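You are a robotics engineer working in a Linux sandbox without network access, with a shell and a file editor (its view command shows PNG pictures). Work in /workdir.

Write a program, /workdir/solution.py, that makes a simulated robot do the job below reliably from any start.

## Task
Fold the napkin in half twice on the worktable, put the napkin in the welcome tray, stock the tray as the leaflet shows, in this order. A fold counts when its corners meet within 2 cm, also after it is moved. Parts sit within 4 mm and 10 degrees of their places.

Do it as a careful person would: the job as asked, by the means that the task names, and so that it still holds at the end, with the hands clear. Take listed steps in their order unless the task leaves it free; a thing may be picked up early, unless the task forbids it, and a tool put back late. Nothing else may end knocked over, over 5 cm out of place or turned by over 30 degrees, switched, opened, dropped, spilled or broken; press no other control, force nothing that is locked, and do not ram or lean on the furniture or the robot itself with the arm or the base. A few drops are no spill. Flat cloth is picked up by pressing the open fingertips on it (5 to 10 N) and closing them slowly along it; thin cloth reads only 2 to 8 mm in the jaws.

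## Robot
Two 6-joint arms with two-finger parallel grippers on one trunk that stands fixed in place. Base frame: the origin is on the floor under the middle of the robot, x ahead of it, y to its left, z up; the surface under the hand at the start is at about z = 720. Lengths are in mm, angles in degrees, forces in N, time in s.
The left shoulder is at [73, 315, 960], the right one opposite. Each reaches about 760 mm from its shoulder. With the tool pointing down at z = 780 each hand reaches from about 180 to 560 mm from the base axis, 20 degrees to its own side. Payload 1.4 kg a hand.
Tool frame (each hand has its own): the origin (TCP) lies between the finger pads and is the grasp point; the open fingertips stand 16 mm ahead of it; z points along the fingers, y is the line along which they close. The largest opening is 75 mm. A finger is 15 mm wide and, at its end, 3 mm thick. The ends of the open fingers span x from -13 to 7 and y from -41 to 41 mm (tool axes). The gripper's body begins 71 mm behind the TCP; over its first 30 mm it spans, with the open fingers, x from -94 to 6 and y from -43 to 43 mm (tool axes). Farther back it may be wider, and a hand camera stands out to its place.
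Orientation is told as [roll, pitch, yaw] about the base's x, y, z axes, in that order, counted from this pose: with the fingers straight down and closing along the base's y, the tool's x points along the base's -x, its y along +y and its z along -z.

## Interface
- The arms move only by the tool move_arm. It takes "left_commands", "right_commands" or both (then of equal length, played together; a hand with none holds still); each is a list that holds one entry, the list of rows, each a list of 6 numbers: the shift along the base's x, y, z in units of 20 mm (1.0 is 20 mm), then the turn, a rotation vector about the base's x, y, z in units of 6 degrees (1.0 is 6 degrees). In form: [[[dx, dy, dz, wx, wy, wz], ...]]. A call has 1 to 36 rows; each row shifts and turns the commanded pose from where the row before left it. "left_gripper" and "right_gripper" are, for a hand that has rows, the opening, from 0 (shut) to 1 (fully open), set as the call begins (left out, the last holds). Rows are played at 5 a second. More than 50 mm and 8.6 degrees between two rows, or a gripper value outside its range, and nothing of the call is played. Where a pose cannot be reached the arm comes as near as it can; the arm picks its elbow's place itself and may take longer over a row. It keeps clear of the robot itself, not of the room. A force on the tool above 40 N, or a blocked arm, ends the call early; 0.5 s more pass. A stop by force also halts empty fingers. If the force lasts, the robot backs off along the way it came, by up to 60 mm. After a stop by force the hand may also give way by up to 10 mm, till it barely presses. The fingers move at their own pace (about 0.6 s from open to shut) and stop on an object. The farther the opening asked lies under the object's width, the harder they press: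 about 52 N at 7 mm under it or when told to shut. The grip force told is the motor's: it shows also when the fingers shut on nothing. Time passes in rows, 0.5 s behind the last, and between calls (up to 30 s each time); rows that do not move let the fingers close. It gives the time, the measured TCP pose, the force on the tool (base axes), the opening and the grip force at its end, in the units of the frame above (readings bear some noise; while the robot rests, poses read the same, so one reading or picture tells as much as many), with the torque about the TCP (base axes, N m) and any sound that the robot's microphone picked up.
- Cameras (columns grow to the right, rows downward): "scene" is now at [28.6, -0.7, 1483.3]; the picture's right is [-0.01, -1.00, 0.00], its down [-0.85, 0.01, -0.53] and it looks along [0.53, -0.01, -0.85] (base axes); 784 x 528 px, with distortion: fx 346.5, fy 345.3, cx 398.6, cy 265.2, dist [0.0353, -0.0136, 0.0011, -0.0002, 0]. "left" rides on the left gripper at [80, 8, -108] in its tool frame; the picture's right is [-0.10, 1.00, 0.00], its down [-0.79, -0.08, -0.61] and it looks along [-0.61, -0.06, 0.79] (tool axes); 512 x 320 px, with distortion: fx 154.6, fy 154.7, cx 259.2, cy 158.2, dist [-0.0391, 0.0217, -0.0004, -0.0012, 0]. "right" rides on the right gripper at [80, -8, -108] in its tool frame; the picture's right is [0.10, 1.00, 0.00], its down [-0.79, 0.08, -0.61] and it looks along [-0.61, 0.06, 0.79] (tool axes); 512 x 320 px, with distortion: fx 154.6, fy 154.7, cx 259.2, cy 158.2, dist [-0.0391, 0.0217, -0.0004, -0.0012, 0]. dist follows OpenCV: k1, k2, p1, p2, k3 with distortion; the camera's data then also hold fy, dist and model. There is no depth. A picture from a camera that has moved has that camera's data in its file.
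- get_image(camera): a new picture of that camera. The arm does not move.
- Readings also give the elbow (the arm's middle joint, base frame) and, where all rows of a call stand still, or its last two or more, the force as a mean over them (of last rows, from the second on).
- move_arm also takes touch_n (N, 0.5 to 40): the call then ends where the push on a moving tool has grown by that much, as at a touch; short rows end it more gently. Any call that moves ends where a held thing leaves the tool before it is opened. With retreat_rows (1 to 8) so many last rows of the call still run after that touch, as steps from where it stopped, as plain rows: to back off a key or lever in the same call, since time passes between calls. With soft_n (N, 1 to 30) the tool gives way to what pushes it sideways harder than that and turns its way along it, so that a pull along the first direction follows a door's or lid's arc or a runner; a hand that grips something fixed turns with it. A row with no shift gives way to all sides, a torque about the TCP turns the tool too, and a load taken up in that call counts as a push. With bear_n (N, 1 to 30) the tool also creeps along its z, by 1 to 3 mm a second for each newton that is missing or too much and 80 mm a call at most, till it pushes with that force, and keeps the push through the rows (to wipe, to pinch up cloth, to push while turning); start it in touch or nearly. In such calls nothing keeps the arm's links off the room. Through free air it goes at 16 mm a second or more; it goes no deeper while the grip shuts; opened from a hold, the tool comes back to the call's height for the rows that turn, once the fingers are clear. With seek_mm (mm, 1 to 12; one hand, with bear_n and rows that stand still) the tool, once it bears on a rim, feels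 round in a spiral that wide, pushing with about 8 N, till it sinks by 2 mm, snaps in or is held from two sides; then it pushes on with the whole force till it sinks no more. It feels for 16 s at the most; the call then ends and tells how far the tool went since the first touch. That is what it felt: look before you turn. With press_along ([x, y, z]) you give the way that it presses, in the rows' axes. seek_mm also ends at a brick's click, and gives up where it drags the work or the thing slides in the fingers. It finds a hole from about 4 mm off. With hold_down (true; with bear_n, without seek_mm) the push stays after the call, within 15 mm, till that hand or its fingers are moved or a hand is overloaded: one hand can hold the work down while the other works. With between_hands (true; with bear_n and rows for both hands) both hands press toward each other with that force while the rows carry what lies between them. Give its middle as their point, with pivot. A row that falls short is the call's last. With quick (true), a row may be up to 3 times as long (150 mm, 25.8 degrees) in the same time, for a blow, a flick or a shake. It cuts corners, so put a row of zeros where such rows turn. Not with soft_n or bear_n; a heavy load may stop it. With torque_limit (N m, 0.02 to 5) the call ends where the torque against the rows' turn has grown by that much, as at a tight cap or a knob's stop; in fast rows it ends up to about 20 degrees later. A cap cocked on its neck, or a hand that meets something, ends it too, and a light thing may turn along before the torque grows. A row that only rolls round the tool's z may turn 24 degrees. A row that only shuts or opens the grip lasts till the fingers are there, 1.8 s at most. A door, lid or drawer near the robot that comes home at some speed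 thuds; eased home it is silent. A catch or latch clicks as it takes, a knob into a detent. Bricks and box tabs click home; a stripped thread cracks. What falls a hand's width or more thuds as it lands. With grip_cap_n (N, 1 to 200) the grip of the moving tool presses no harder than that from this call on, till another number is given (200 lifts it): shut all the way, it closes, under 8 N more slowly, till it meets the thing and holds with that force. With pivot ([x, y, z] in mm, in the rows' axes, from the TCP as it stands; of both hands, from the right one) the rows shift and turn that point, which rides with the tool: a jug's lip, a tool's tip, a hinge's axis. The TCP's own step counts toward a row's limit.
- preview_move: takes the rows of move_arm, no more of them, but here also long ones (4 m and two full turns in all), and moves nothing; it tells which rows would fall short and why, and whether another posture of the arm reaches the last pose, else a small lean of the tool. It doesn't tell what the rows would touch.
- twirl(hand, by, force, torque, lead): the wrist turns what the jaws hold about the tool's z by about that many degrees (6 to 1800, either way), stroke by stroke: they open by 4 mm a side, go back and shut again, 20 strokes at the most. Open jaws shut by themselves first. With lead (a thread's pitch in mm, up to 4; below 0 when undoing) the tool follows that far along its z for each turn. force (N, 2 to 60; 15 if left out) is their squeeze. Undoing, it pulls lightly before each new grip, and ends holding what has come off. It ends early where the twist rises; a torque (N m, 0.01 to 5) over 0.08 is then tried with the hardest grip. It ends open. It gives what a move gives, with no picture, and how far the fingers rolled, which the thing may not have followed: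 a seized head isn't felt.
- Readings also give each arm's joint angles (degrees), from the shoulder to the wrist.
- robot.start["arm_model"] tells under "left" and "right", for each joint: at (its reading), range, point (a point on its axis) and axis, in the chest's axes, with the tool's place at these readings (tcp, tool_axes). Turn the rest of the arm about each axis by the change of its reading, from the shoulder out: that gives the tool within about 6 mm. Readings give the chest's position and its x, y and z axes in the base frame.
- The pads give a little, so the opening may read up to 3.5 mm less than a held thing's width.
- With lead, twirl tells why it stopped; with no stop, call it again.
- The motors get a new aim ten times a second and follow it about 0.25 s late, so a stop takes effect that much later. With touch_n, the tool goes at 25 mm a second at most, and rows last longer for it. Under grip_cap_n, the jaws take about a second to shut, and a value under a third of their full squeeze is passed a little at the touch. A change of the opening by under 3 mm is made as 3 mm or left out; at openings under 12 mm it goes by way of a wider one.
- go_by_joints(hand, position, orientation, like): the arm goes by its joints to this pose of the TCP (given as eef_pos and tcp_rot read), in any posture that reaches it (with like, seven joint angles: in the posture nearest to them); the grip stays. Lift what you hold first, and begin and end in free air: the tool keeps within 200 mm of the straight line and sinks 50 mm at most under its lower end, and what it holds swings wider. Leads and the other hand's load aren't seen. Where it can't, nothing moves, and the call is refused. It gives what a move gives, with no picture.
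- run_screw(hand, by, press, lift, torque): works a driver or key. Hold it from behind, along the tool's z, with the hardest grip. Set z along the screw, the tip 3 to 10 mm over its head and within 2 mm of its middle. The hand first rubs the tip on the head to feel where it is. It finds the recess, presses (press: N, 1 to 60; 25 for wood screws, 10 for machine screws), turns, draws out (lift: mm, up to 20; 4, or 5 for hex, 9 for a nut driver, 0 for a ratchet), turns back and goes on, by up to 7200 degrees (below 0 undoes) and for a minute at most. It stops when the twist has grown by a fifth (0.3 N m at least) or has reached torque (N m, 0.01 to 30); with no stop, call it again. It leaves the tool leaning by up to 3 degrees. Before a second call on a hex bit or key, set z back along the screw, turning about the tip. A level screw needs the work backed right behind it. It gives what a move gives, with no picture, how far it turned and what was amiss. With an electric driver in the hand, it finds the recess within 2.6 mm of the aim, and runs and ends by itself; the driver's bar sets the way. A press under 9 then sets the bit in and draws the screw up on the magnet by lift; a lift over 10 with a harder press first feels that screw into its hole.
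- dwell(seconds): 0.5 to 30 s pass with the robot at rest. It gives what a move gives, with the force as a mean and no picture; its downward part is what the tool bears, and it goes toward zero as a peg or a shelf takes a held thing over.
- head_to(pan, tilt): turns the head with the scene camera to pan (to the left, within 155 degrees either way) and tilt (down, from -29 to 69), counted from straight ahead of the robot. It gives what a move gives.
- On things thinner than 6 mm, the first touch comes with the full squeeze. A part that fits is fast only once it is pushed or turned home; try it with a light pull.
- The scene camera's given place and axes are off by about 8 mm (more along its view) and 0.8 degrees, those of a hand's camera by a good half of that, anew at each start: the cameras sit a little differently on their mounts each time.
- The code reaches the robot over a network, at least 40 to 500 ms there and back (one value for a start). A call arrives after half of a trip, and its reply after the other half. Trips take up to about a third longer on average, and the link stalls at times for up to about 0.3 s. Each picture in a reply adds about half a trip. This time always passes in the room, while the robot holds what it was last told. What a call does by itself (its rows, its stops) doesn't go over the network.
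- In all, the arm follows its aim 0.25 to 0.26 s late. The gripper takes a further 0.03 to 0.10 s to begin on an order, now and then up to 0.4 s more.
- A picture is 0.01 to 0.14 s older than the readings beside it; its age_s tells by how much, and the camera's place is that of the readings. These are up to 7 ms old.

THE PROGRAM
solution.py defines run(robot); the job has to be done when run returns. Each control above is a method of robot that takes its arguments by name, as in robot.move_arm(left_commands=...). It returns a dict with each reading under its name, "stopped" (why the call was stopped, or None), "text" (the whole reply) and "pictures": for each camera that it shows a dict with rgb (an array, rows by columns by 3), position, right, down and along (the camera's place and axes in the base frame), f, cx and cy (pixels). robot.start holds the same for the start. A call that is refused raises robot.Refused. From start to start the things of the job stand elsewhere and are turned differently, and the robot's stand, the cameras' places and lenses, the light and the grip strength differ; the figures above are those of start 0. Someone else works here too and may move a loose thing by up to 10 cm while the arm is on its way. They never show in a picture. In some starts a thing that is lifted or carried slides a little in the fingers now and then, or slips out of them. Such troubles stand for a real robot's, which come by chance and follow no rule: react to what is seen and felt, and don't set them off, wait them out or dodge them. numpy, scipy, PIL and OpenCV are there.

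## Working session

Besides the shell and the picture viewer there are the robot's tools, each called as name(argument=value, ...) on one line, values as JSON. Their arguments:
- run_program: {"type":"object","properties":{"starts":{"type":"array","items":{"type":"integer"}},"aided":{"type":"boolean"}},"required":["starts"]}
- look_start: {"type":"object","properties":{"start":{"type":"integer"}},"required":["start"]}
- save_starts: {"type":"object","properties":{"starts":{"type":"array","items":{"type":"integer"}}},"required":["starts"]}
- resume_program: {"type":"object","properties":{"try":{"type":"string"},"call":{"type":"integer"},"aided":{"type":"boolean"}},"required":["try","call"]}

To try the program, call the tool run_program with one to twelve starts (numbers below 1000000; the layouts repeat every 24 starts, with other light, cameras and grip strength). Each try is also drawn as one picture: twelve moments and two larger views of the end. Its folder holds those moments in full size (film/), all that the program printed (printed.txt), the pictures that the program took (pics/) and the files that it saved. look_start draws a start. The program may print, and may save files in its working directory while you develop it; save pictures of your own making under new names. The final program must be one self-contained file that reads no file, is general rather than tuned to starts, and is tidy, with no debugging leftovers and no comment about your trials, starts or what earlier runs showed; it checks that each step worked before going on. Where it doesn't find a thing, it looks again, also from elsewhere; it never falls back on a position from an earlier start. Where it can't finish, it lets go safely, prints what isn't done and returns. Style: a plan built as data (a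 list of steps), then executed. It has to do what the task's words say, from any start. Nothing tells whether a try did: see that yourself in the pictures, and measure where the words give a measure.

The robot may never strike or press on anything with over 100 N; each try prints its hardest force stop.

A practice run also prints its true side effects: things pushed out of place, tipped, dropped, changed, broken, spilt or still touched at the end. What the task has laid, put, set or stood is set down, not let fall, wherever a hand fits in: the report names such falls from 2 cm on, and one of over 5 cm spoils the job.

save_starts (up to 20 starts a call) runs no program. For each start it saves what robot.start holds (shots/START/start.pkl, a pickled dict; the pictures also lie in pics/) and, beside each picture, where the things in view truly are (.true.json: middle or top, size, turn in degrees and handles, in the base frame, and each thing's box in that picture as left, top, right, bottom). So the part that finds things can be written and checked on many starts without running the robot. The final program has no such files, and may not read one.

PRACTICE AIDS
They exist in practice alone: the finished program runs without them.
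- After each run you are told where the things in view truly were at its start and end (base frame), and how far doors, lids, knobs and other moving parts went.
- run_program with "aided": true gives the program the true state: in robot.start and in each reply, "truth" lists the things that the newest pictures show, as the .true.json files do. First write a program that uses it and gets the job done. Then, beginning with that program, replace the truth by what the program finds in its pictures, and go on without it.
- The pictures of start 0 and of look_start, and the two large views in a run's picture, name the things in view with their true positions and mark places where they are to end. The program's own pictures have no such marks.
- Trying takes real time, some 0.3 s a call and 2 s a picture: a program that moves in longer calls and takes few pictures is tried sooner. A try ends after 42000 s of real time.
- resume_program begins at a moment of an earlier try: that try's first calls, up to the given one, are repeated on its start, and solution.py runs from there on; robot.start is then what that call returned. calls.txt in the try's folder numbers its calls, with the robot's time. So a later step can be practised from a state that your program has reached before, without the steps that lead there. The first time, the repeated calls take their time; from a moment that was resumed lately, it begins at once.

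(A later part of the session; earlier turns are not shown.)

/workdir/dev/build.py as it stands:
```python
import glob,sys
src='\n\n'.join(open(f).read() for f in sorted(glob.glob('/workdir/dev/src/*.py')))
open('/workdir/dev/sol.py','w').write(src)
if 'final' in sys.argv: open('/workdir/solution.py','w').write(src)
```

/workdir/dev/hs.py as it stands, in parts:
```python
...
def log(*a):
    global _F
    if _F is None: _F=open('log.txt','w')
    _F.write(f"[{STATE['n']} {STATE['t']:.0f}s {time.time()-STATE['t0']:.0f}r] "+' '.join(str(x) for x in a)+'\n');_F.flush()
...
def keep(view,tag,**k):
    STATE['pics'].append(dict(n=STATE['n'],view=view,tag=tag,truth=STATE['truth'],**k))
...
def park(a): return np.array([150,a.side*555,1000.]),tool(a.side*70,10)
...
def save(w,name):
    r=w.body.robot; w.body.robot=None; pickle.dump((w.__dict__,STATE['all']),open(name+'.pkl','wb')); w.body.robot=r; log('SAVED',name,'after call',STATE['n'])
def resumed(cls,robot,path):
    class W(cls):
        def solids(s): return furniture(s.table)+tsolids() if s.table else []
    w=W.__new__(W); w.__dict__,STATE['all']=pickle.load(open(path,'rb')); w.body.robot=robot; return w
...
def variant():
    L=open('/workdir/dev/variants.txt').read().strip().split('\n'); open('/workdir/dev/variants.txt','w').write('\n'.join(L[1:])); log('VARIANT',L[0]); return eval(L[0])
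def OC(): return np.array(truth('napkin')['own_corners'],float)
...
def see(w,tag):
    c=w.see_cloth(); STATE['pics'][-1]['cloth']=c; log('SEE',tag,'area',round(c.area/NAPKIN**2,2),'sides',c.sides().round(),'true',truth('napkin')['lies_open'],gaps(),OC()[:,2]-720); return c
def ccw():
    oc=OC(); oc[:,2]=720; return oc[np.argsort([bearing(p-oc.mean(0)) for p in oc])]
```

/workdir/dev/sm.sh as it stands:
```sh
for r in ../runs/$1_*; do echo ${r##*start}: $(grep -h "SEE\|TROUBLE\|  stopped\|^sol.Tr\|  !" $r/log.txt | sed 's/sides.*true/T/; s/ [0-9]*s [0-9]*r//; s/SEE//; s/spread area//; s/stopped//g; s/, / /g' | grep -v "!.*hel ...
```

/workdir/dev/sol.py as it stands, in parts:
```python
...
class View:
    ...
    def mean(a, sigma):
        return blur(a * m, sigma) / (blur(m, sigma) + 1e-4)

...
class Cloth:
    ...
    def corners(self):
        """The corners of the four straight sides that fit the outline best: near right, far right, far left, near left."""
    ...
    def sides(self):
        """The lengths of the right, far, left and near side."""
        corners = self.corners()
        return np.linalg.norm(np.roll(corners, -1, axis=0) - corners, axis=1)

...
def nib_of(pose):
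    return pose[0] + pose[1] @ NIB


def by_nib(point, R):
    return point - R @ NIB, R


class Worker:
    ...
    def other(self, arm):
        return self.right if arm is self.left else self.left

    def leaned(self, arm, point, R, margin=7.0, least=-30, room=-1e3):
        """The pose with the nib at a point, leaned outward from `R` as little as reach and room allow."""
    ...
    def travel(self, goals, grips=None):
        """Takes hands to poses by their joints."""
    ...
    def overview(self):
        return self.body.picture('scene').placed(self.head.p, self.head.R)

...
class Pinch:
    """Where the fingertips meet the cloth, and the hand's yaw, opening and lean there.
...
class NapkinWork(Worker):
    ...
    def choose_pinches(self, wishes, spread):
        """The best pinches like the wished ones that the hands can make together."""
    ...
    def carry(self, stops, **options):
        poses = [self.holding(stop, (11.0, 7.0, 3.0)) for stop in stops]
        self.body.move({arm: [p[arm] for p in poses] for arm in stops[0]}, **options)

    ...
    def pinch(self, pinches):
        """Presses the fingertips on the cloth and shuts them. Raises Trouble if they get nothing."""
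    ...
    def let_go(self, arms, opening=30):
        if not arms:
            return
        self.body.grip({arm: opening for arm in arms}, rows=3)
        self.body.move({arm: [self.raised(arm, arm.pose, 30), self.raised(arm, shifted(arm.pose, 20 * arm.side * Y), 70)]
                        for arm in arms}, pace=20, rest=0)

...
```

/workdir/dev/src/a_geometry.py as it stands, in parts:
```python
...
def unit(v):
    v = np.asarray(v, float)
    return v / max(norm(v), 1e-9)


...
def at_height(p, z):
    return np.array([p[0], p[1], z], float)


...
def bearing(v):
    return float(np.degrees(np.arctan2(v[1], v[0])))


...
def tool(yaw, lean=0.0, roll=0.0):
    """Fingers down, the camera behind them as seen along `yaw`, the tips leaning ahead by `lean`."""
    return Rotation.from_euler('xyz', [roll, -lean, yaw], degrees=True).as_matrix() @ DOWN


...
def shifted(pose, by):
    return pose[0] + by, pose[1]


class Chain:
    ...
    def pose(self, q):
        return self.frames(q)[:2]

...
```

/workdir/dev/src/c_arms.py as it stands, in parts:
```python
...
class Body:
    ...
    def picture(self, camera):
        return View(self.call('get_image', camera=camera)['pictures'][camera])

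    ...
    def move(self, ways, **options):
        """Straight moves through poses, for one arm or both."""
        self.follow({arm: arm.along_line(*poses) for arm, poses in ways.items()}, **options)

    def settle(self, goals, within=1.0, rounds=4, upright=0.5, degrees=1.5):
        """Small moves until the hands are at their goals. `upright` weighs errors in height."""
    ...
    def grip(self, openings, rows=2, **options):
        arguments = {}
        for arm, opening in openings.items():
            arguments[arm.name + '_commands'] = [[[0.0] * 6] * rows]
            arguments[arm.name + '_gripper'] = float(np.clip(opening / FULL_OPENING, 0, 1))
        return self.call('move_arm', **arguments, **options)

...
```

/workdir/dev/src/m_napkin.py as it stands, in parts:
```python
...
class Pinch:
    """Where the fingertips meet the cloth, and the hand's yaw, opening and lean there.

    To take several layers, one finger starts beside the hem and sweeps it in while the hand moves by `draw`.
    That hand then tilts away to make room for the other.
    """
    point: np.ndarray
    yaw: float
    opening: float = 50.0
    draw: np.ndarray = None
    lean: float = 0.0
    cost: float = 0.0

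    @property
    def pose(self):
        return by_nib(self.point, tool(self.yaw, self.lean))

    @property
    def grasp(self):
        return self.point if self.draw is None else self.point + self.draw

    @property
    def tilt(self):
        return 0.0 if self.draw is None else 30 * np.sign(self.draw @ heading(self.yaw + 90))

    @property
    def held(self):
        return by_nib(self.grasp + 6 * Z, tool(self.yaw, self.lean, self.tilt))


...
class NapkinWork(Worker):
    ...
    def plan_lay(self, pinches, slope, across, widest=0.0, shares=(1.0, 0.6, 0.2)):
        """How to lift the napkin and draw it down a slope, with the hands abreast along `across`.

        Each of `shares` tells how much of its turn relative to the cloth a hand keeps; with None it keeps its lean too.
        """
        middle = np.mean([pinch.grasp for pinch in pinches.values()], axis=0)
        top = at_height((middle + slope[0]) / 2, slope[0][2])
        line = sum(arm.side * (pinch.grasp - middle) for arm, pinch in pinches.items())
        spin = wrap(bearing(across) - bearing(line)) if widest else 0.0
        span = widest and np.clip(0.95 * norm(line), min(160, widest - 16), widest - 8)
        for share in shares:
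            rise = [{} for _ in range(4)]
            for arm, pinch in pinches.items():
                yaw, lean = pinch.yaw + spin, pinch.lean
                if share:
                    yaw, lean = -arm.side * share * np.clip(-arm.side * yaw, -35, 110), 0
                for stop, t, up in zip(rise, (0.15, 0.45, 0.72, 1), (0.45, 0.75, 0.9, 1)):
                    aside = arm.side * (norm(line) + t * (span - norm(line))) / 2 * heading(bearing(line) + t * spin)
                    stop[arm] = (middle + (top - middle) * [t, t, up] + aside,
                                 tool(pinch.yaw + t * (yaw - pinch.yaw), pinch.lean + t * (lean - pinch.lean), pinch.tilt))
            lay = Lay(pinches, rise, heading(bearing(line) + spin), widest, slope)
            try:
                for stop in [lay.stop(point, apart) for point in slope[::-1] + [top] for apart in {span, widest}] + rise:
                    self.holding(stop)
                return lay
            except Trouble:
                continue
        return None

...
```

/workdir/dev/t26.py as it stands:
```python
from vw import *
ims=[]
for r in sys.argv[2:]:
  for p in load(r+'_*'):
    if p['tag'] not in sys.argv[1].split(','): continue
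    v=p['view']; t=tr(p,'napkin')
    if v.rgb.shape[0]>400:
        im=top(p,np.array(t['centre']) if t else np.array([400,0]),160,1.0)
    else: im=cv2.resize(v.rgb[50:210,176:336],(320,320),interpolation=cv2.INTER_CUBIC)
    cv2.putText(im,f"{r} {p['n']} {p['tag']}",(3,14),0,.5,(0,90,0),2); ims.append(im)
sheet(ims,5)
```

```bash
cd /workdir/dev; grep -h "PLAN\|SEE\|shut\|hang\|press\|!" ../runs/029_*/log.txt ../runs/030_*/log.txt| sed 's/ [0-9]*s [0-9]*r//; s/array//g'| cut -c1-160; python t26.py hhang,scene 029 030
```

```text
[1] SEE flat area 0.94 sides [280. 270. 278. 289.] true 0.94 [282, 281, 269, 292, 401, 394] [ 1.  1. 11.  4.]
[1] PLAN [(([414., 131., 720.]), 88, 0), (([ 405., -115.,  720.]), 88, 5)]
[7]    pressed l open 43.8 nib [413.9 129.6 717.9] r open 44.0 nib [ 403.2 -115.7  720.2]
[8]    shut l open 2.0 nib [418.7 124.8 717.6] r open 1.8 nib [ 407.6 -114.7  720. ]
[11]    hang l open 1.8 nib [530.3  90.6 897.7] r open 1.8 nib [282.5  37.7 896.3]
[22] SEE fold1 area 0.5 sides [295. 143. 285. 144.] true 0.49 [8, 10, 288, 289, 294, 282] [ 2.  3.  4. 11.]
[22] PLAN [(([435.,  33., 720.]), 7, -5), (([449., -78., 720.]), -83, -15)]
[29]    pressed l open 51.8 nib [437.   31.3 721.7] r open 29.8 nib [ 137.2 -553.4  982.5]
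                   pace=8, rest=5, pressing=True, grips=shut, grip_cap_n=60)
[1] SEE flat area 0.95 sides [279. 270. 282. 291.] true 0.95 [291, 266, 276, 286, 386, 404] [ 1.  1. 29.  4.]
[1] PLAN [(([433., 152., 720.]), -86, 5), (([451., -91., 720.]), -86, 0)]
[9]    pressed l open 44.2 nib [433.9 150.3 718.7] r open 43.7 nib [453.  -88.5 719.7]
[10]    shut l open 1.7 nib [435.4 149.7 718.7] r open 1.8 nib [456.4 -82.8 720. ]
[13]    hang l open 1.7 nib [332.9  98.  898.8] r open 1.8 nib [580.4  56.4 906.2]
[24] SEE fold1 area 0.5 sides [295. 143. 294. 142.] true 0.51 [293, 293, 15, 30, 306, 280] [ 1.  4. 12.  3.]
[24] PLAN [(([464.,  45., 720.]), -11, 0), (([443., -65., 720.]), 79, 30)]
[30]    pressed l open 51.7 nib [465.8  41.5 716. ] r open 29.8 nib [ 146.4 -552.7  990.8]
[31]    shut l open 7.7 nib [466.4  26.2 717. ] r open 29.8 nib [ 146.3 -552.5  990.7]
[38]    pressed l open 7.8 nib [462.2  26.9 722.1] r open 63.8 nib [448.4 -58.4 721.1]
[39]    shut l open 7.8 nib [462.2  27.  722.3] r open 1.8 nib [454.8 -52.  721.1]
[42]    hang l open 7.8 nib [355.4  49.6 894.5] r open 1.8 nib [337.  -50.2 893.6]
[53] SEE fold2 area 0.31 sides [136. 204. 181. 163.] true 0.31 [25, 104, 94, 165, 108, 165] [ 1. 13. 19. 17.]
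```

View /workdir/dev/a.png

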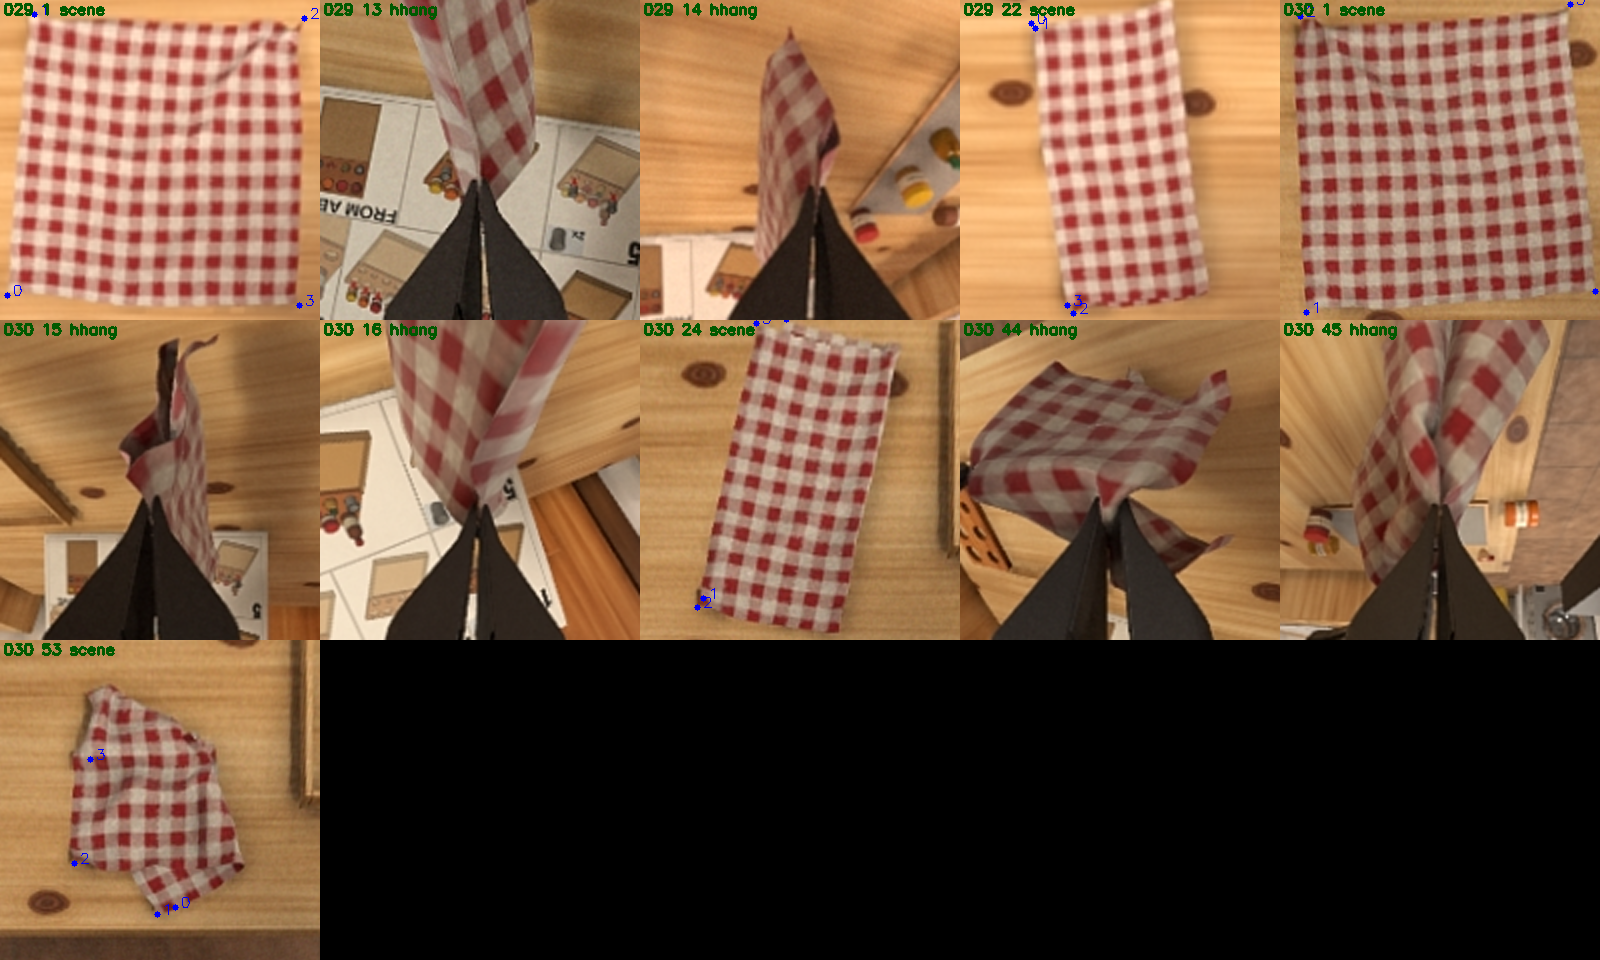

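```bash
cd /workdir/dev
cat > p_pt.py <<'E'
import sys; sys.path.insert(0,'/workdir/dev')
from hs import *
def rel(a,tag,way):
    d=(OC()-nib_of(a.pose))@np.array([way,np.cross(Z,way),Z]).T; log('REL',tag,a.opening,d.round().astype(int).tolist())
@guarded
def run(robot):
    V=variant(); w=resumed(NapkinWork,robot,f'/workdir/runs/{V["src"]}/half.pkl'); see(w,'half')
    C=ccw(); C=C[np.argsort(C[:,1])]; R,L=C[:2].mean(0),C[2:].mean(0); way=unit(R-L); f=np.cross(Z,way); a=w.left
    op=V['op']; p=w.choose_pinches({a:Pinch(L+V['inset']*way+V['side']*f,bearing(f),op)},0); w.pinch(p); keep(w.body.picture(a.name),'hup'); w.overview(); rel(a,'up',way)
    s=p[a].point; e=R-V['back']*way+V['side']*f; stops=[]
    for t in np.linspace(0,1,9)[1:]:
        stops.append({a:(s+(e-s)*(1-np.cos(np.pi*t))/2+(V['h']*np.sin(np.pi*t)+14*t)*Z,tool(p[a].yaw,0,-V['roll']*t))})
    w.carry(stops[:4],pace=18,loaded=True); w.overview(); w.carry(stops[4:],pace=18,loaded=True); w.overview(); rel(a,'end',way); keep(w.body.picture(a.name),'hup'); n=nib_of(a.pose)
    w.body.grip({a:30},rows=3); keep(w.body.picture(a.name),'hup'); w.body.move({a:[shifted(a.pose,12*Z+25*way),shifted(a.pose,60*Z+45*way)]},pace=12)
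    see(w,'fold2'); log('REL final',((OC()-n)@np.array([way,np.cross(Z,way),Z]).T).round().astype(int).tolist()); save(w,'quarter')
E
cp p_pt.py ../solution.py
cat > variants.txt <<'E'
dict(src='019_start136',op=46,inset=14,side=62,back=28,h=105,roll=35)
dict(src='019_start136',op=46,inset=14,side=28,back=28,h=105,roll=35)
E
```

```text
(no output)
```

resume_program(try="019_start136", call=78, aided=true)

```text
start 136: the program ran to its end; ended at 222 s after 21 calls; force stops 0; side effects: none; picture: runs/031_start136/film.png
truly, at the start (base frame, mm): napkin middle [407.0, 40.0, 742.0], its own corners [[412.0, 38.0, 720.0], [453.0, -40.0, 725.0], [351.0, 6.0, 721.0], [414.0, 132.0, 721.0]], 20% lying open; worktable top [610.0, -5.0, 720.0], turned -90.0 degrees; welcome tray top [545.0, -390.0, 726.0], turned 104.0 degrees; welcome tray middle [483.0, -405.0, 734.0], turned 104.0 degrees; schnapps flask middle [539.0, 496.0, 740.0], turned 2.0 degrees; cranberry jam jar middle [551.0, 266.0, 753.0], turned 166.0 degrees; apricot jam jar middle [261.0, 265.0, 753.0], turned -21.0 degrees; little honey jar middle [445.0, 290.0, 753.0], turned -90.0 degrees; pewter cup middle [278.0, 411.0, 751.0], turned 143.0 degrees; pewter cup middle [370.0, 370.0, 751.0], turned -90.0 degrees; souvenir cow bell middle [370.0, 290.0, 757.0], turned -90.0 degrees; wooden heart middle [267.0, 329.0, 759.0], turned -140.0 degrees; pantry board middle [410.0, 330.0, 724.0], turned -90.0 degrees
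truly, at the end (base frame, mm): napkin middle [349.0, -61.0, 725.0], its own corners [[269.0, -97.0, 730.0], [286.0, -83.0, 732.0], [284.0, -110.0, 721.0], [280.0, -108.0, 721.0]], 23% lying open; worktable top [610.0, -5.0, 720.0], turned -90.0 degrees; welcome tray top [545.0, -390.0, 726.0], turned 104.0 degrees; welcome tray middle [483.0, -405.0, 734.0], turned 104.0 degrees; schnapps flask middle [539.0, 496.0, 740.0], turned 2.0 degrees; cranberry jam jar middle [551.0, 266.0, 753.0], turned 166.0 degrees; apricot jam jar middle [261.0, 265.0, 753.0], turned -21.0 degrees; little honey jar middle [445.0, 290.0, 753.0], turned -90.0 degrees; pewter cup middle [278.0, 411.0, 751.0], turned 143.0 degrees; pewter cup middle [370.0, 370.0, 751.0], turned -90.0 degrees; souvenir cow bell middle [370.0, 290.0, 757.0], turned -90.0 degrees; wooden heart middle [267.0, 329.0, 759.0], turned -140.0 degrees
```

resume_program(try="019_start136", call=78, aided=true)

```text
start 136: the program ran to its end; ended at 222 s after 21 calls; force stops 0; side effects: none; picture: runs/032_start136/film.png
truly, at the start (base frame, mm): napkin middle [407.0, 40.0, 742.0], its own corners [[412.0, 38.0, 720.0], [453.0, -40.0, 725.0], [351.0, 6.0, 721.0], [414.0, 132.0, 721.0]], 20% lying open; worktable top [610.0, -5.0, 720.0], turned -90.0 degrees; welcome tray top [545.0, -390.0, 726.0], turned 104.0 degrees; welcome tray middle [483.0, -405.0, 734.0], turned 104.0 degrees; schnapps flask middle [539.0, 496.0, 740.0], turned 2.0 degrees; cranberry jam jar middle [551.0, 266.0, 753.0], turned 166.0 degrees; apricot jam jar middle [261.0, 265.0, 753.0], turned -21.0 degrees; little honey jar middle [445.0, 290.0, 753.0], turned -90.0 degrees; pewter cup middle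 [278.0, 411.0, 751.0], turned 143.0 degrees; pewter cup middle [370.0, 370.0, 751.0], turned -90.0 degrees; souvenir cow bell middle [370.0, 290.0, 757.0], turned -90.0 degrees; wooden heart middle [267.0, 329.0, 759.0], turned -140.0 degrees; pantry board middle [410.0, 330.0, 724.0], turned -90.0 degrees
truly, at the end (base frame, mm): napkin middle [335.0, -58.0, 726.0], its own corners [[268.0, -158.0, 732.0], [286.0, -127.0, 734.0], [275.0, -111.0, 721.0], [262.0, -91.0, 727.0]], 24% lying open; worktable top [610.0, -5.0, 720.0], turned -90.0 degrees; welcome tray top [545.0, -390.0, 726.0], turned 104.0 degrees; welcome tray middle [483.0, -405.0, 734.0], turned 104.0 degrees; schnapps flask middle [539.0, 496.0, 740.0], turned 2.0 degrees; cranberry jam jar middle [551.0, 266.0, 753.0], turned 166.0 degrees; apricot jam jar middle [261.0, 265.0, 753.0], turned -21.0 degrees; little honey jar middle [445.0, 290.0, 753.0], turned -90.0 degrees; pewter cup middle [278.0, 411.0, 751.0], turned 143.0 degrees; pewter cup middle [370.0, 370.0, 751.0], turned -90.0 degrees; souvenir cow bell middle [370.0, 290.0, 757.0], turned -90.0 degrees; wooden heart middle [267.0, 329.0, 759.0], turned -140.0 degrees
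```

```bash
cd /workdir/dev; grep -h "REL\|SEE f\|!" ../runs/03[12]_*/log.txt| sed 's/ [0-9]*s [0-9]*r//; s/array//g'| cut -c1-160; sed -i 's/sheet(ims,5)/sheet([cv2.resize(i,(240,240),interpolation=cv2.INTER_AREA) for i in ims],int(__import__("os").environ.get("C",7)))/' t26.py; C=8 python t26.py hup,scene 031 032
```

```text
[10] REL up 2.5 [[-22, -59, 11], [-20, -46, 11], [260, -58, -20], [256, -63, -13]]
[14] REL end 2.5 [[-16, -63, -3], [-20, -49, -3], [13, -56, -13], [11, -60, -9]]
[21] SEE fold2 area 0.22 sides [126. 121. 164. 145.] true 0.23 [22, 4, 29, 18, 22, 28] [10. 12.  1.  1.]
[21] REL final [[1, -72, -4], [-14, -55, -2], [13, -57, -13], [12, -61, -13]]
[10] REL up 2.2 [[-5, -33, 5], [-1, -22, 9], [257, -35, -21], [236, -50, -19]]
[14] REL end 2.2 [[-4, -36, 4], [-1, -25, 10], [17, -29, -12], [-3, -43, -8]]
[21] SEE fold2 area 0.23 sides [112. 117. 174. 158.] true 0.24 [36, 25, 23, 67, 49, 44] [12. 14.  1.  7.]
[21] REL final [[63, -36, -1], [32, -18, 1], [16, -30, -12], [-4, -43, -6]]
```

View /workdir/dev/a.png

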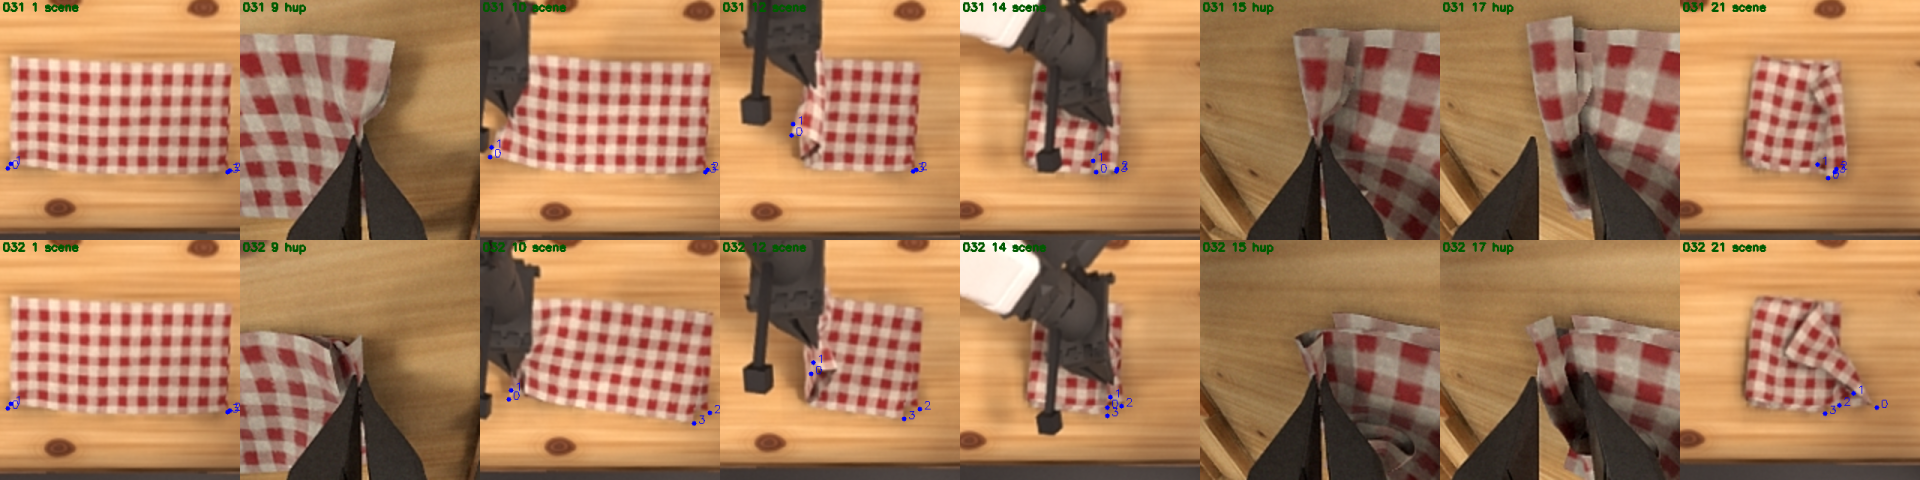

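```bash
cd /workdir/dev
python - <<'E'
s=open('src/m_napkin.py').read()
i=s.index("    @property\n    def tilt"); j=s.index("    @property\n    def held"); s=s[:i]+s[j:]
s=s.replace(", self.tilt))","))").replace(", pinch.tilt))","))").replace("    That hand then tilts away to make room for the other.\n","")
open('src/m_napkin.py','w').write(s)
E
python build.py
cat > p_rv.py <<'E'
import sys; sys.path.insert(0,'/workdir/dev')
from hs import *
def rel(a,tag,way):
    d=(OC()-nib_of(a.pose))@np.array([way,np.cross(Z,way),Z]).T; log('REL',tag,a.opening,d.round().astype(int).tolist())
def pic(w,a): keep(w.body.picture(a.name),'hup')
def reversal(w,V):
    C=ccw(); C=C[np.argsort(C[:,1])]; R,L=C[:2].mean(0),C[2:].mean(0); way=unit(R-L); f=np.cross(Z,way); a=w.right; B=np.argsort(OC()[:,1])[:2]
    op=V['op']; p=w.choose_pinches({a:Pinch(L+V['inset']*way+V['side']*f,bearing(f),op,V['draw']*way)},0); w.pinch(p)
    s=at_height(nib_of(a.pose),720); T=tool(p[a].yaw); go=lambda *P,**k:w.carry([{a:(x,T)} for x in P],loaded=True,**k)
    go(s+25*Z); pic(w,a); w.overview(); rel(a,'up',way)
    go(s+130*Z+25*way,s+285*Z+10*way,s+285*Z-60*way,pace=25,rest=4); w.overview(); rel(a,'hang',way)
    go(s+262*Z-50*way,s+125*Z+150*way,pace=20); w.overview(); rel(a,'mid',way)
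    b=at_height(OC()[B].mean(0),720); e=b+V['back']*way+V['side']*f
    go(e+110*way+112*Z,e+50*way+62*Z,pace=16); w.overview(); b=at_height(OC()[B].mean(0),720); e=b+V['back']*way+V['side']*f
    go(e+15*way+28*Z,e+12*Z,pace=10); w.body.settle({a:by_nib(e+12*Z,T)},within=1.5,rounds=2); w.overview(); rel(a,'end',way); pic(w,a); n=nib_of(a.pose)
    w.body.grip({a:op},rows=4); pic(w,a); w.body.move({a:[shifted(a.pose,25*Z),shifted(a.pose,60*Z)]},pace=12)
    see(w,'fold2'); log('REL final',((OC()-n)@np.array([way,np.cross(Z,way),Z]).T).round().astype(int).tolist())
def tent(w,V):
    cl=STATE['pics'][-1]['cloth']; C=cl.corners(); k=int(cl.sides()[0]>cl.sides()[1]); C=np.roll(C,k,axis=0); o,c=sorted([(C[1]+C[2])/2,(C[3]+C[0])/2],key=lambda p:p@w.way); u=unit(c-o)
    A,Bm=(w.left,w.right) if u[1]>0 else (w.right,w.left)
    P=w.choose_pinches({A:Pinch(c-20*u,bearing(u),75),Bm:Pinch(o+22*u,bearing(u),75)},0); log('PLAN',[(x.yaw,x.lean) for x in P.values()])
    w.pinch({A:P[A]}); w.body.move({A:[shifted(P[A].pose,V['h']*Z)]},pace=12); pic(w,A); w.overview(); log('REL first',A.opening)
    w.pinch({Bm:P[Bm]}); log('REL second',Bm.opening); pic(w,Bm); w.overview()
    way=np.cross(u,Z); way*=np.sign(way[0]); end=(o+c)/2+40*way; start=end-195*way; P={a:P[a] for a in w.arms}
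    lay=w.plan_lay(P,[start+175*Z,start+150*Z,end+7*Z],u*A.side,112,[None]); w.pinch=lambda p:None; w.lay(lay); del w.pinch; see(w,'fold2')
@guarded
def run(robot):
    V=variant(); w=resumed(NapkinWork,robot,f'/workdir/runs/{V["src"]}/half.pkl'); see(w,'half'); globals()[V['kind']](w,V); save(w,'quarter')
E
cp p_rv.py ../solution.py
cat > variants.txt <<'E'
dict(src='019_start136',kind='reversal',op=46,inset=14,side=66,back=26,draw=21)
dict(src='029_start136',kind='tent',h=55)
E
```

```text
(no output)
```

resume_program(try="019_start136", call=78, aided=true)

```text
start 136: the program ran to its end; ended at 228 s after 24 calls; force stops 0; side effects: welcome napkin is still touched; picture: runs/033_start136/film.png
truly, at the start (base frame, mm): napkin middle [407.0, 40.0, 742.0], its own corners [[412.0, 38.0, 720.0], [453.0, -40.0, 725.0], [351.0, 6.0, 721.0], [414.0, 132.0, 721.0]], 20% lying open; worktable top [610.0, -5.0, 720.0], turned -90.0 degrees; welcome tray top [545.0, -390.0, 726.0], turned 104.0 degrees; welcome tray middle [483.0, -405.0, 734.0], turned 104.0 degrees; schnapps flask middle [539.0, 496.0, 740.0], turned 2.0 degrees; cranberry jam jar middle [551.0, 266.0, 753.0], turned 166.0 degrees; apricot jam jar middle [261.0, 265.0, 753.0], turned -21.0 degrees; little honey jar middle [445.0, 290.0, 753.0], turned -90.0 degrees; pewter cup middle [278.0, 411.0, 751.0], turned 143.0 degrees; pewter cup middle [370.0, 370.0, 751.0], turned -90.0 degrees; souvenir cow bell middle [370.0, 290.0, 757.0], turned -90.0 degrees; wooden heart middle [267.0, 329.0, 759.0], turned -140.0 degrees; pantry board middle [410.0, 330.0, 724.0], turned -90.0 degrees
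truly, at the end (base frame, mm): napkin middle [342.0, 91.0, 725.0], its own corners [[286.0, 142.0, 728.0], [310.0, 159.0, 729.0], [288.0, 174.0, 729.0], [279.0, 162.0, 721.0]], 25% lying open; worktable top [610.0, -5.0, 720.0], turned -90.0 degrees; welcome tray top [545.0, -390.0, 726.0], turned 104.0 degrees; welcome tray middle [483.0, -405.0, 734.0], turned 104.0 degrees; schnapps flask middle [539.0, 496.0, 740.0], turned 2.0 degrees; cranberry jam jar middle [551.0, 266.0, 753.0], turned 166.0 degrees; apricot jam jar middle [261.0, 265.0, 753.0], turned -21.0 degrees; little honey jar middle [445.0, 290.0, 753.0], turned -90.0 degrees; pewter cup middle [278.0, 411.0, 751.0], turned 143.0 degrees; pewter cup middle [370.0, 370.0, 751.0], turned -90.0 degrees; souvenir cow bell middle [370.0, 290.0, 757.0], turned -90.0 degrees; wooden heart middle [267.0, 329.0, 759.0], turned -140.0 degrees; pantry board middle [410.0, 330.0, 724.0], turned -90.0 degrees; welcome tray leaflet middle [719.0, 55.0, 853.0], turned -87.0 degrees
EXC arm: arm.along_line(*poses) for arm, poses in ways.items()}, **options)
                      ~~~~~~~~~~~~~~^^^^^^^^
  File "/workdir/dev/sol.py", line 536, in along_line
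    raise Trouble(f'the {self.name} hand cannot reach {b[0].round()}')
sol.Trouble: the right hand cannot reach [345. 130. 807.]
```

resume_program(try="029_start136", call=79, aided=true)

```text
start 136: the program ran to its end; ended at 261 s after 30 calls; force stops 0; side effects: none; picture: runs/034_start136/film.png
truly, at the start (base frame, mm): napkin middle [407.0, 40.0, 742.0], its own corners [[412.0, 38.0, 720.0], [453.0, -40.0, 725.0], [351.0, 6.0, 721.0], [414.0, 132.0, 721.0]], 20% lying open; worktable top [610.0, -5.0, 720.0], turned -90.0 degrees; welcome tray top [545.0, -390.0, 726.0], turned 104.0 degrees; welcome tray middle [483.0, -405.0, 734.0], turned 104.0 degrees; schnapps flask middle [539.0, 496.0, 740.0], turned 2.0 degrees; cranberry jam jar middle [551.0, 266.0, 753.0], turned 166.0 degrees; apricot jam jar middle [261.0, 265.0, 753.0], turned -21.0 degrees; little honey jar middle [445.0, 290.0, 753.0], turned -90.0 degrees; pewter cup middle [278.0, 411.0, 751.0], turned 143.0 degrees; pewter cup middle [370.0, 370.0, 751.0], turned -90.0 degrees; souvenir cow bell middle [370.0, 290.0, 757.0], turned -90.0 degrees; wooden heart middle [267.0, 329.0, 759.0], turned -140.0 degrees; pantry board middle [410.0, 330.0, 724.0], turned -90.0 degrees
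truly, at the end (base frame, mm): napkin middle [450.0, -16.0, 732.0], its own corners [[420.0, 48.0, 723.0], [402.0, 41.0, 736.0], [378.0, 48.0, 724.0], [400.0, 44.0, 738.0]], 24% lying open; worktable top [610.0, -5.0, 720.0], turned -90.0 degrees; welcome tray top [545.0, -390.0, 726.0], turned 104.0 degrees; welcome tray middle [483.0, -405.0, 734.0], turned 104.0 degrees; schnapps flask middle [539.0, 496.0, 740.0], turned 2.0 degrees; cranberry jam jar middle [551.0, 266.0, 753.0], turned 166.0 degrees; apricot jam jar middle [261.0, 265.0, 753.0], turned -21.0 degrees; little honey jar middle [445.0, 290.0, 753.0], turned -90.0 degrees; pewter cup middle [278.0, 411.0, 751.0], turned 143.0 degrees; pewter cup middle [370.0, 370.0, 751.0], turned -90.0 degrees; souvenir cow bell middle [370.0, 290.0, 757.0], turned -90.0 degrees; wooden heart middle [267.0, 329.0, 759.0], turned -140.0 degrees
```

```bash
cd /workdir/dev; grep -h "REL\|SEE f\|!\|PLAN" ../runs/03[34]_*/log.txt| sed 's/ [0-9]*s [0-9]*r//; s/array//g'| cut -c1-160;  C=7 python t26.py hup,scene 033 034
```

```text
[11] REL up 2.0 [[-7, -65, 7], [-14, -56, 8], [233, -63, -14], [230, -69, -6]]
[13] REL hang 1.8 [[-5, -63, -5], [-17, -50, 15], [6, -54, -269], [19, -48, -260]]
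[15] REL mid 2.0 [[-18, -62, 22], [-23, -37, 27], [-195, -65, -114], [-182, -72, -122]]
[21] REL end 2.0 [[-11, -60, 4], [-29, -39, 11], [-42, -54, -3], [-30, -63, -12]]
[1] PLAN [(-82.92395694505089, -25), (-82.92395694505086, 40)]
[12] REL first 2.5
[19] REL second 8.0
[30] SEE fold2 area 0.26 sides [183. 128. 117. 149.] true 0.24 [23, 26, 28, 25, 42, 4] [ 3. 16.  4. 18.]
```

View /workdir/dev/a.png

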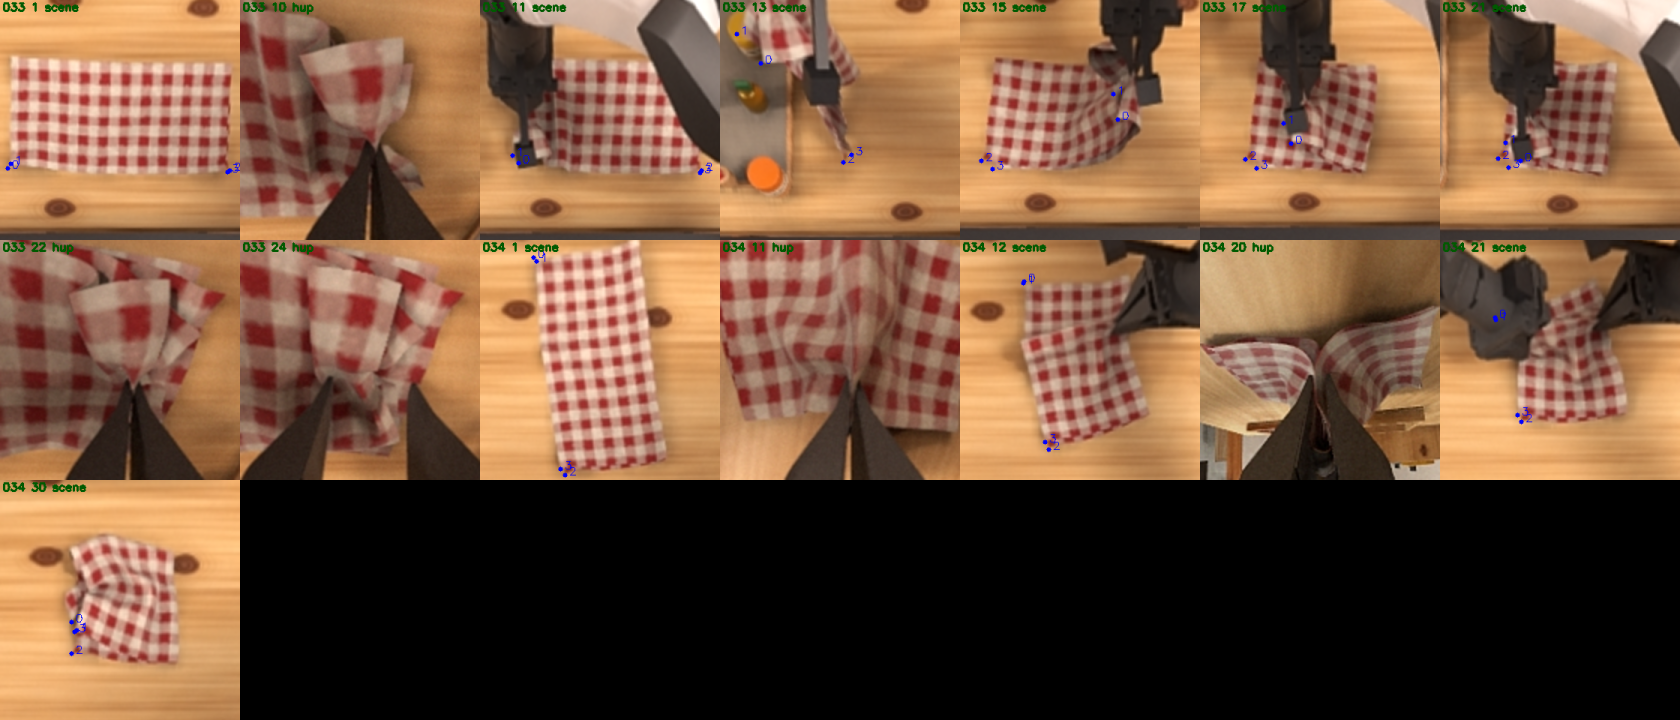

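```bash
cd /workdir/dev
cat > p_k.py <<'E'
import sys; sys.path.insert(0,'/workdir/dev')
from hs import *
def pic(w,a): keep(w.body.picture(a.name),'hwide')
def rel(a,tag,u):
    d=(OC()-nib_of(a.pose))@np.array([u,np.cross(Z,u),Z]).T; log('REL',tag,a.opening,d.round().astype(int).tolist())
@guarded
def run(robot):
    V=variant(); w=resumed(NapkinWork,robot,f'/workdir/runs/{V["src"]}/half.pkl'); cl=see(w,'half')
    C=cl.corners(); k=int(cl.sides()[0]>cl.sides()[1]); C=np.roll(C,k,axis=0); o,c=sorted([(C[1]+C[2])/2,(C[3]+C[0])/2],key=lambda p:p@w.way); u=unit(c-o)
    A,B=w.right,w.left
    P=w.choose_pinches({A:Pinch(c-V['inset']*u,bearing(u),75)},0); w.pinch(P); s=P[A].point; T=P[A].pose[1]
    w.travel({B:w.leaned(B,at_height(o-110*u+40*X,790),tool(bearing(u),15))},{B:75})
    for h in (45,90,135,180,225):
        w.carry([{A:(s+h*Z+V['back']*h*u,T)}],pace=12,loaded=True); pic(w,B); w.overview(); rel(A,h,u)
    w.park(B); way=unit(u+np.cross(u,Z)*np.sign(np.cross(u,Z)[0])); end=s+40*way; start=end-250*way
    w.carry([{A:(start+225*Z,T)},{A:(start+205*Z,T)}],pace=18,rest=3,loaded=True); w.carry([{A:(end+8*Z,T)}],pace=18,loaded=True); w.let_go([A]); see(w,'fold2'); save(w,'quarter')
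E
cp p_k.py ../solution.py; echo "dict(src='029_start136',inset=14,back=0.2)" > variants.txt
sed -i "s/    else: im=cv2.resize(v.rgb\[50/    elif p['tag']=='hwide': im=v.rgb[:,96:416].copy()[::-1,::-1].copy()\n    else: im=cv2.resize(v.rgb[50/" t26.py
```

```text
(no output)
```

resume_program(try="029_start136", call=79, aided=true)

```text
start 136: the program ran to its end; ended at 236 s after 26 calls; force stops 0; side effects: welcome napkin is still touched; picture: runs/035_start136/film.png
truly, at the start (base frame, mm): napkin middle [407.0, 40.0, 742.0], its own corners [[412.0, 38.0, 720.0], [453.0, -40.0, 725.0], [351.0, 6.0, 721.0], [414.0, 132.0, 721.0]], 20% lying open; worktable top [610.0, -5.0, 720.0], turned -90.0 degrees; welcome tray top [545.0, -390.0, 726.0], turned 104.0 degrees; welcome tray middle [483.0, -405.0, 734.0], turned 104.0 degrees; schnapps flask middle [539.0, 496.0, 740.0], turned 2.0 degrees; cranberry jam jar middle [551.0, 266.0, 753.0], turned 166.0 degrees; apricot jam jar middle [261.0, 265.0, 753.0], turned -21.0 degrees; little honey jar middle [445.0, 290.0, 753.0], turned -90.0 degrees; pewter cup middle [278.0, 411.0, 751.0], turned 143.0 degrees; pewter cup middle [370.0, 370.0, 751.0], turned -90.0 degrees; souvenir cow bell middle [370.0, 290.0, 757.0], turned -90.0 degrees; wooden heart middle [267.0, 329.0, 759.0], turned -140.0 degrees; pantry board middle [410.0, 330.0, 724.0], turned -90.0 degrees
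truly, at the end (base frame, mm): napkin middle [447.0, -112.0, 882.0], its own corners [[441.0, -79.0, 792.0], [427.0, -96.0, 799.0], [434.0, -129.0, 781.0], [399.0, -93.0, 793.0]], 12% lying open; worktable top [610.0, -5.0, 720.0], turned -90.0 degrees; welcome tray top [545.0, -390.0, 726.0], turned 104.0 degrees; welcome tray middle [483.0, -405.0, 734.0], turned 104.0 degrees; schnapps flask middle [539.0, 496.0, 740.0], turned 2.0 degrees; cranberry jam jar middle [551.0, 266.0, 753.0], turned 166.0 degrees; apricot jam jar middle [261.0, 265.0, 753.0], turned -21.0 degrees; little honey jar middle [445.0, 290.0, 753.0], turned -90.0 degrees; pewter cup middle [278.0, 411.0, 751.0], turned 143.0 degrees; pewter cup middle [370.0, 370.0, 751.0], turned -90.0 degrees; souvenir cow bell middle [370.0, 290.0, 757.0], turned -90.0 degrees; wooden heart middle [267.0, 329.0, 759.0], turned -140.0 degrees; welcome tray leaflet middle [719.0, 55.0, 853.0], turned -87.0 degrees
EXC e 1103, in carry
    poses = [self.holding(stop, (11.0, 7.0, 3.0)) for stop in stops]
             ~~~~~~~~~~~~^^^^^^^^^^^^^^^^^^^^^^^^
  File "/workdir/dev/sol.py", line 1100, in holding
    raise Trouble('the hands cannot hold the napkin there')
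sol.Trouble: the hands cannot hold the napkin there
```

```bash
cd /workdir/dev; grep -h "REL\|SEE f\|!\|PLAN" ../runs/035_*/log.txt| sed 's/ [0-9]*s [0-9]*r//; s/array//g'| cut -c1-160;  C=6 python t26.py hwide,scene 035
```

```text
[12] REL 45 2.5 [[-99, 127, -41], [-96, 116, -40], [-78, -135, -38], [-82, -130, -32]]
[15] REL 90 2.5 [[-87, 90, -87], [-84, 78, -87], [-53, -112, -84], [-58, -108, -80]]
[18] REL 135 2.5 [[-65, 41, -134], [-59, 28, -133], [-29, -69, -134], [-42, -68, -134]]
[21] REL 180 2.5 [[-51, -2, -157], [-37, -20, -149], [-6, -24, -165], [-54, -43, -152]]
[24] REL 225 2.5 [[-51, -5, -154], [-35, -21, -146], [-2, -19, -164], [-44, -49, -151]]
```

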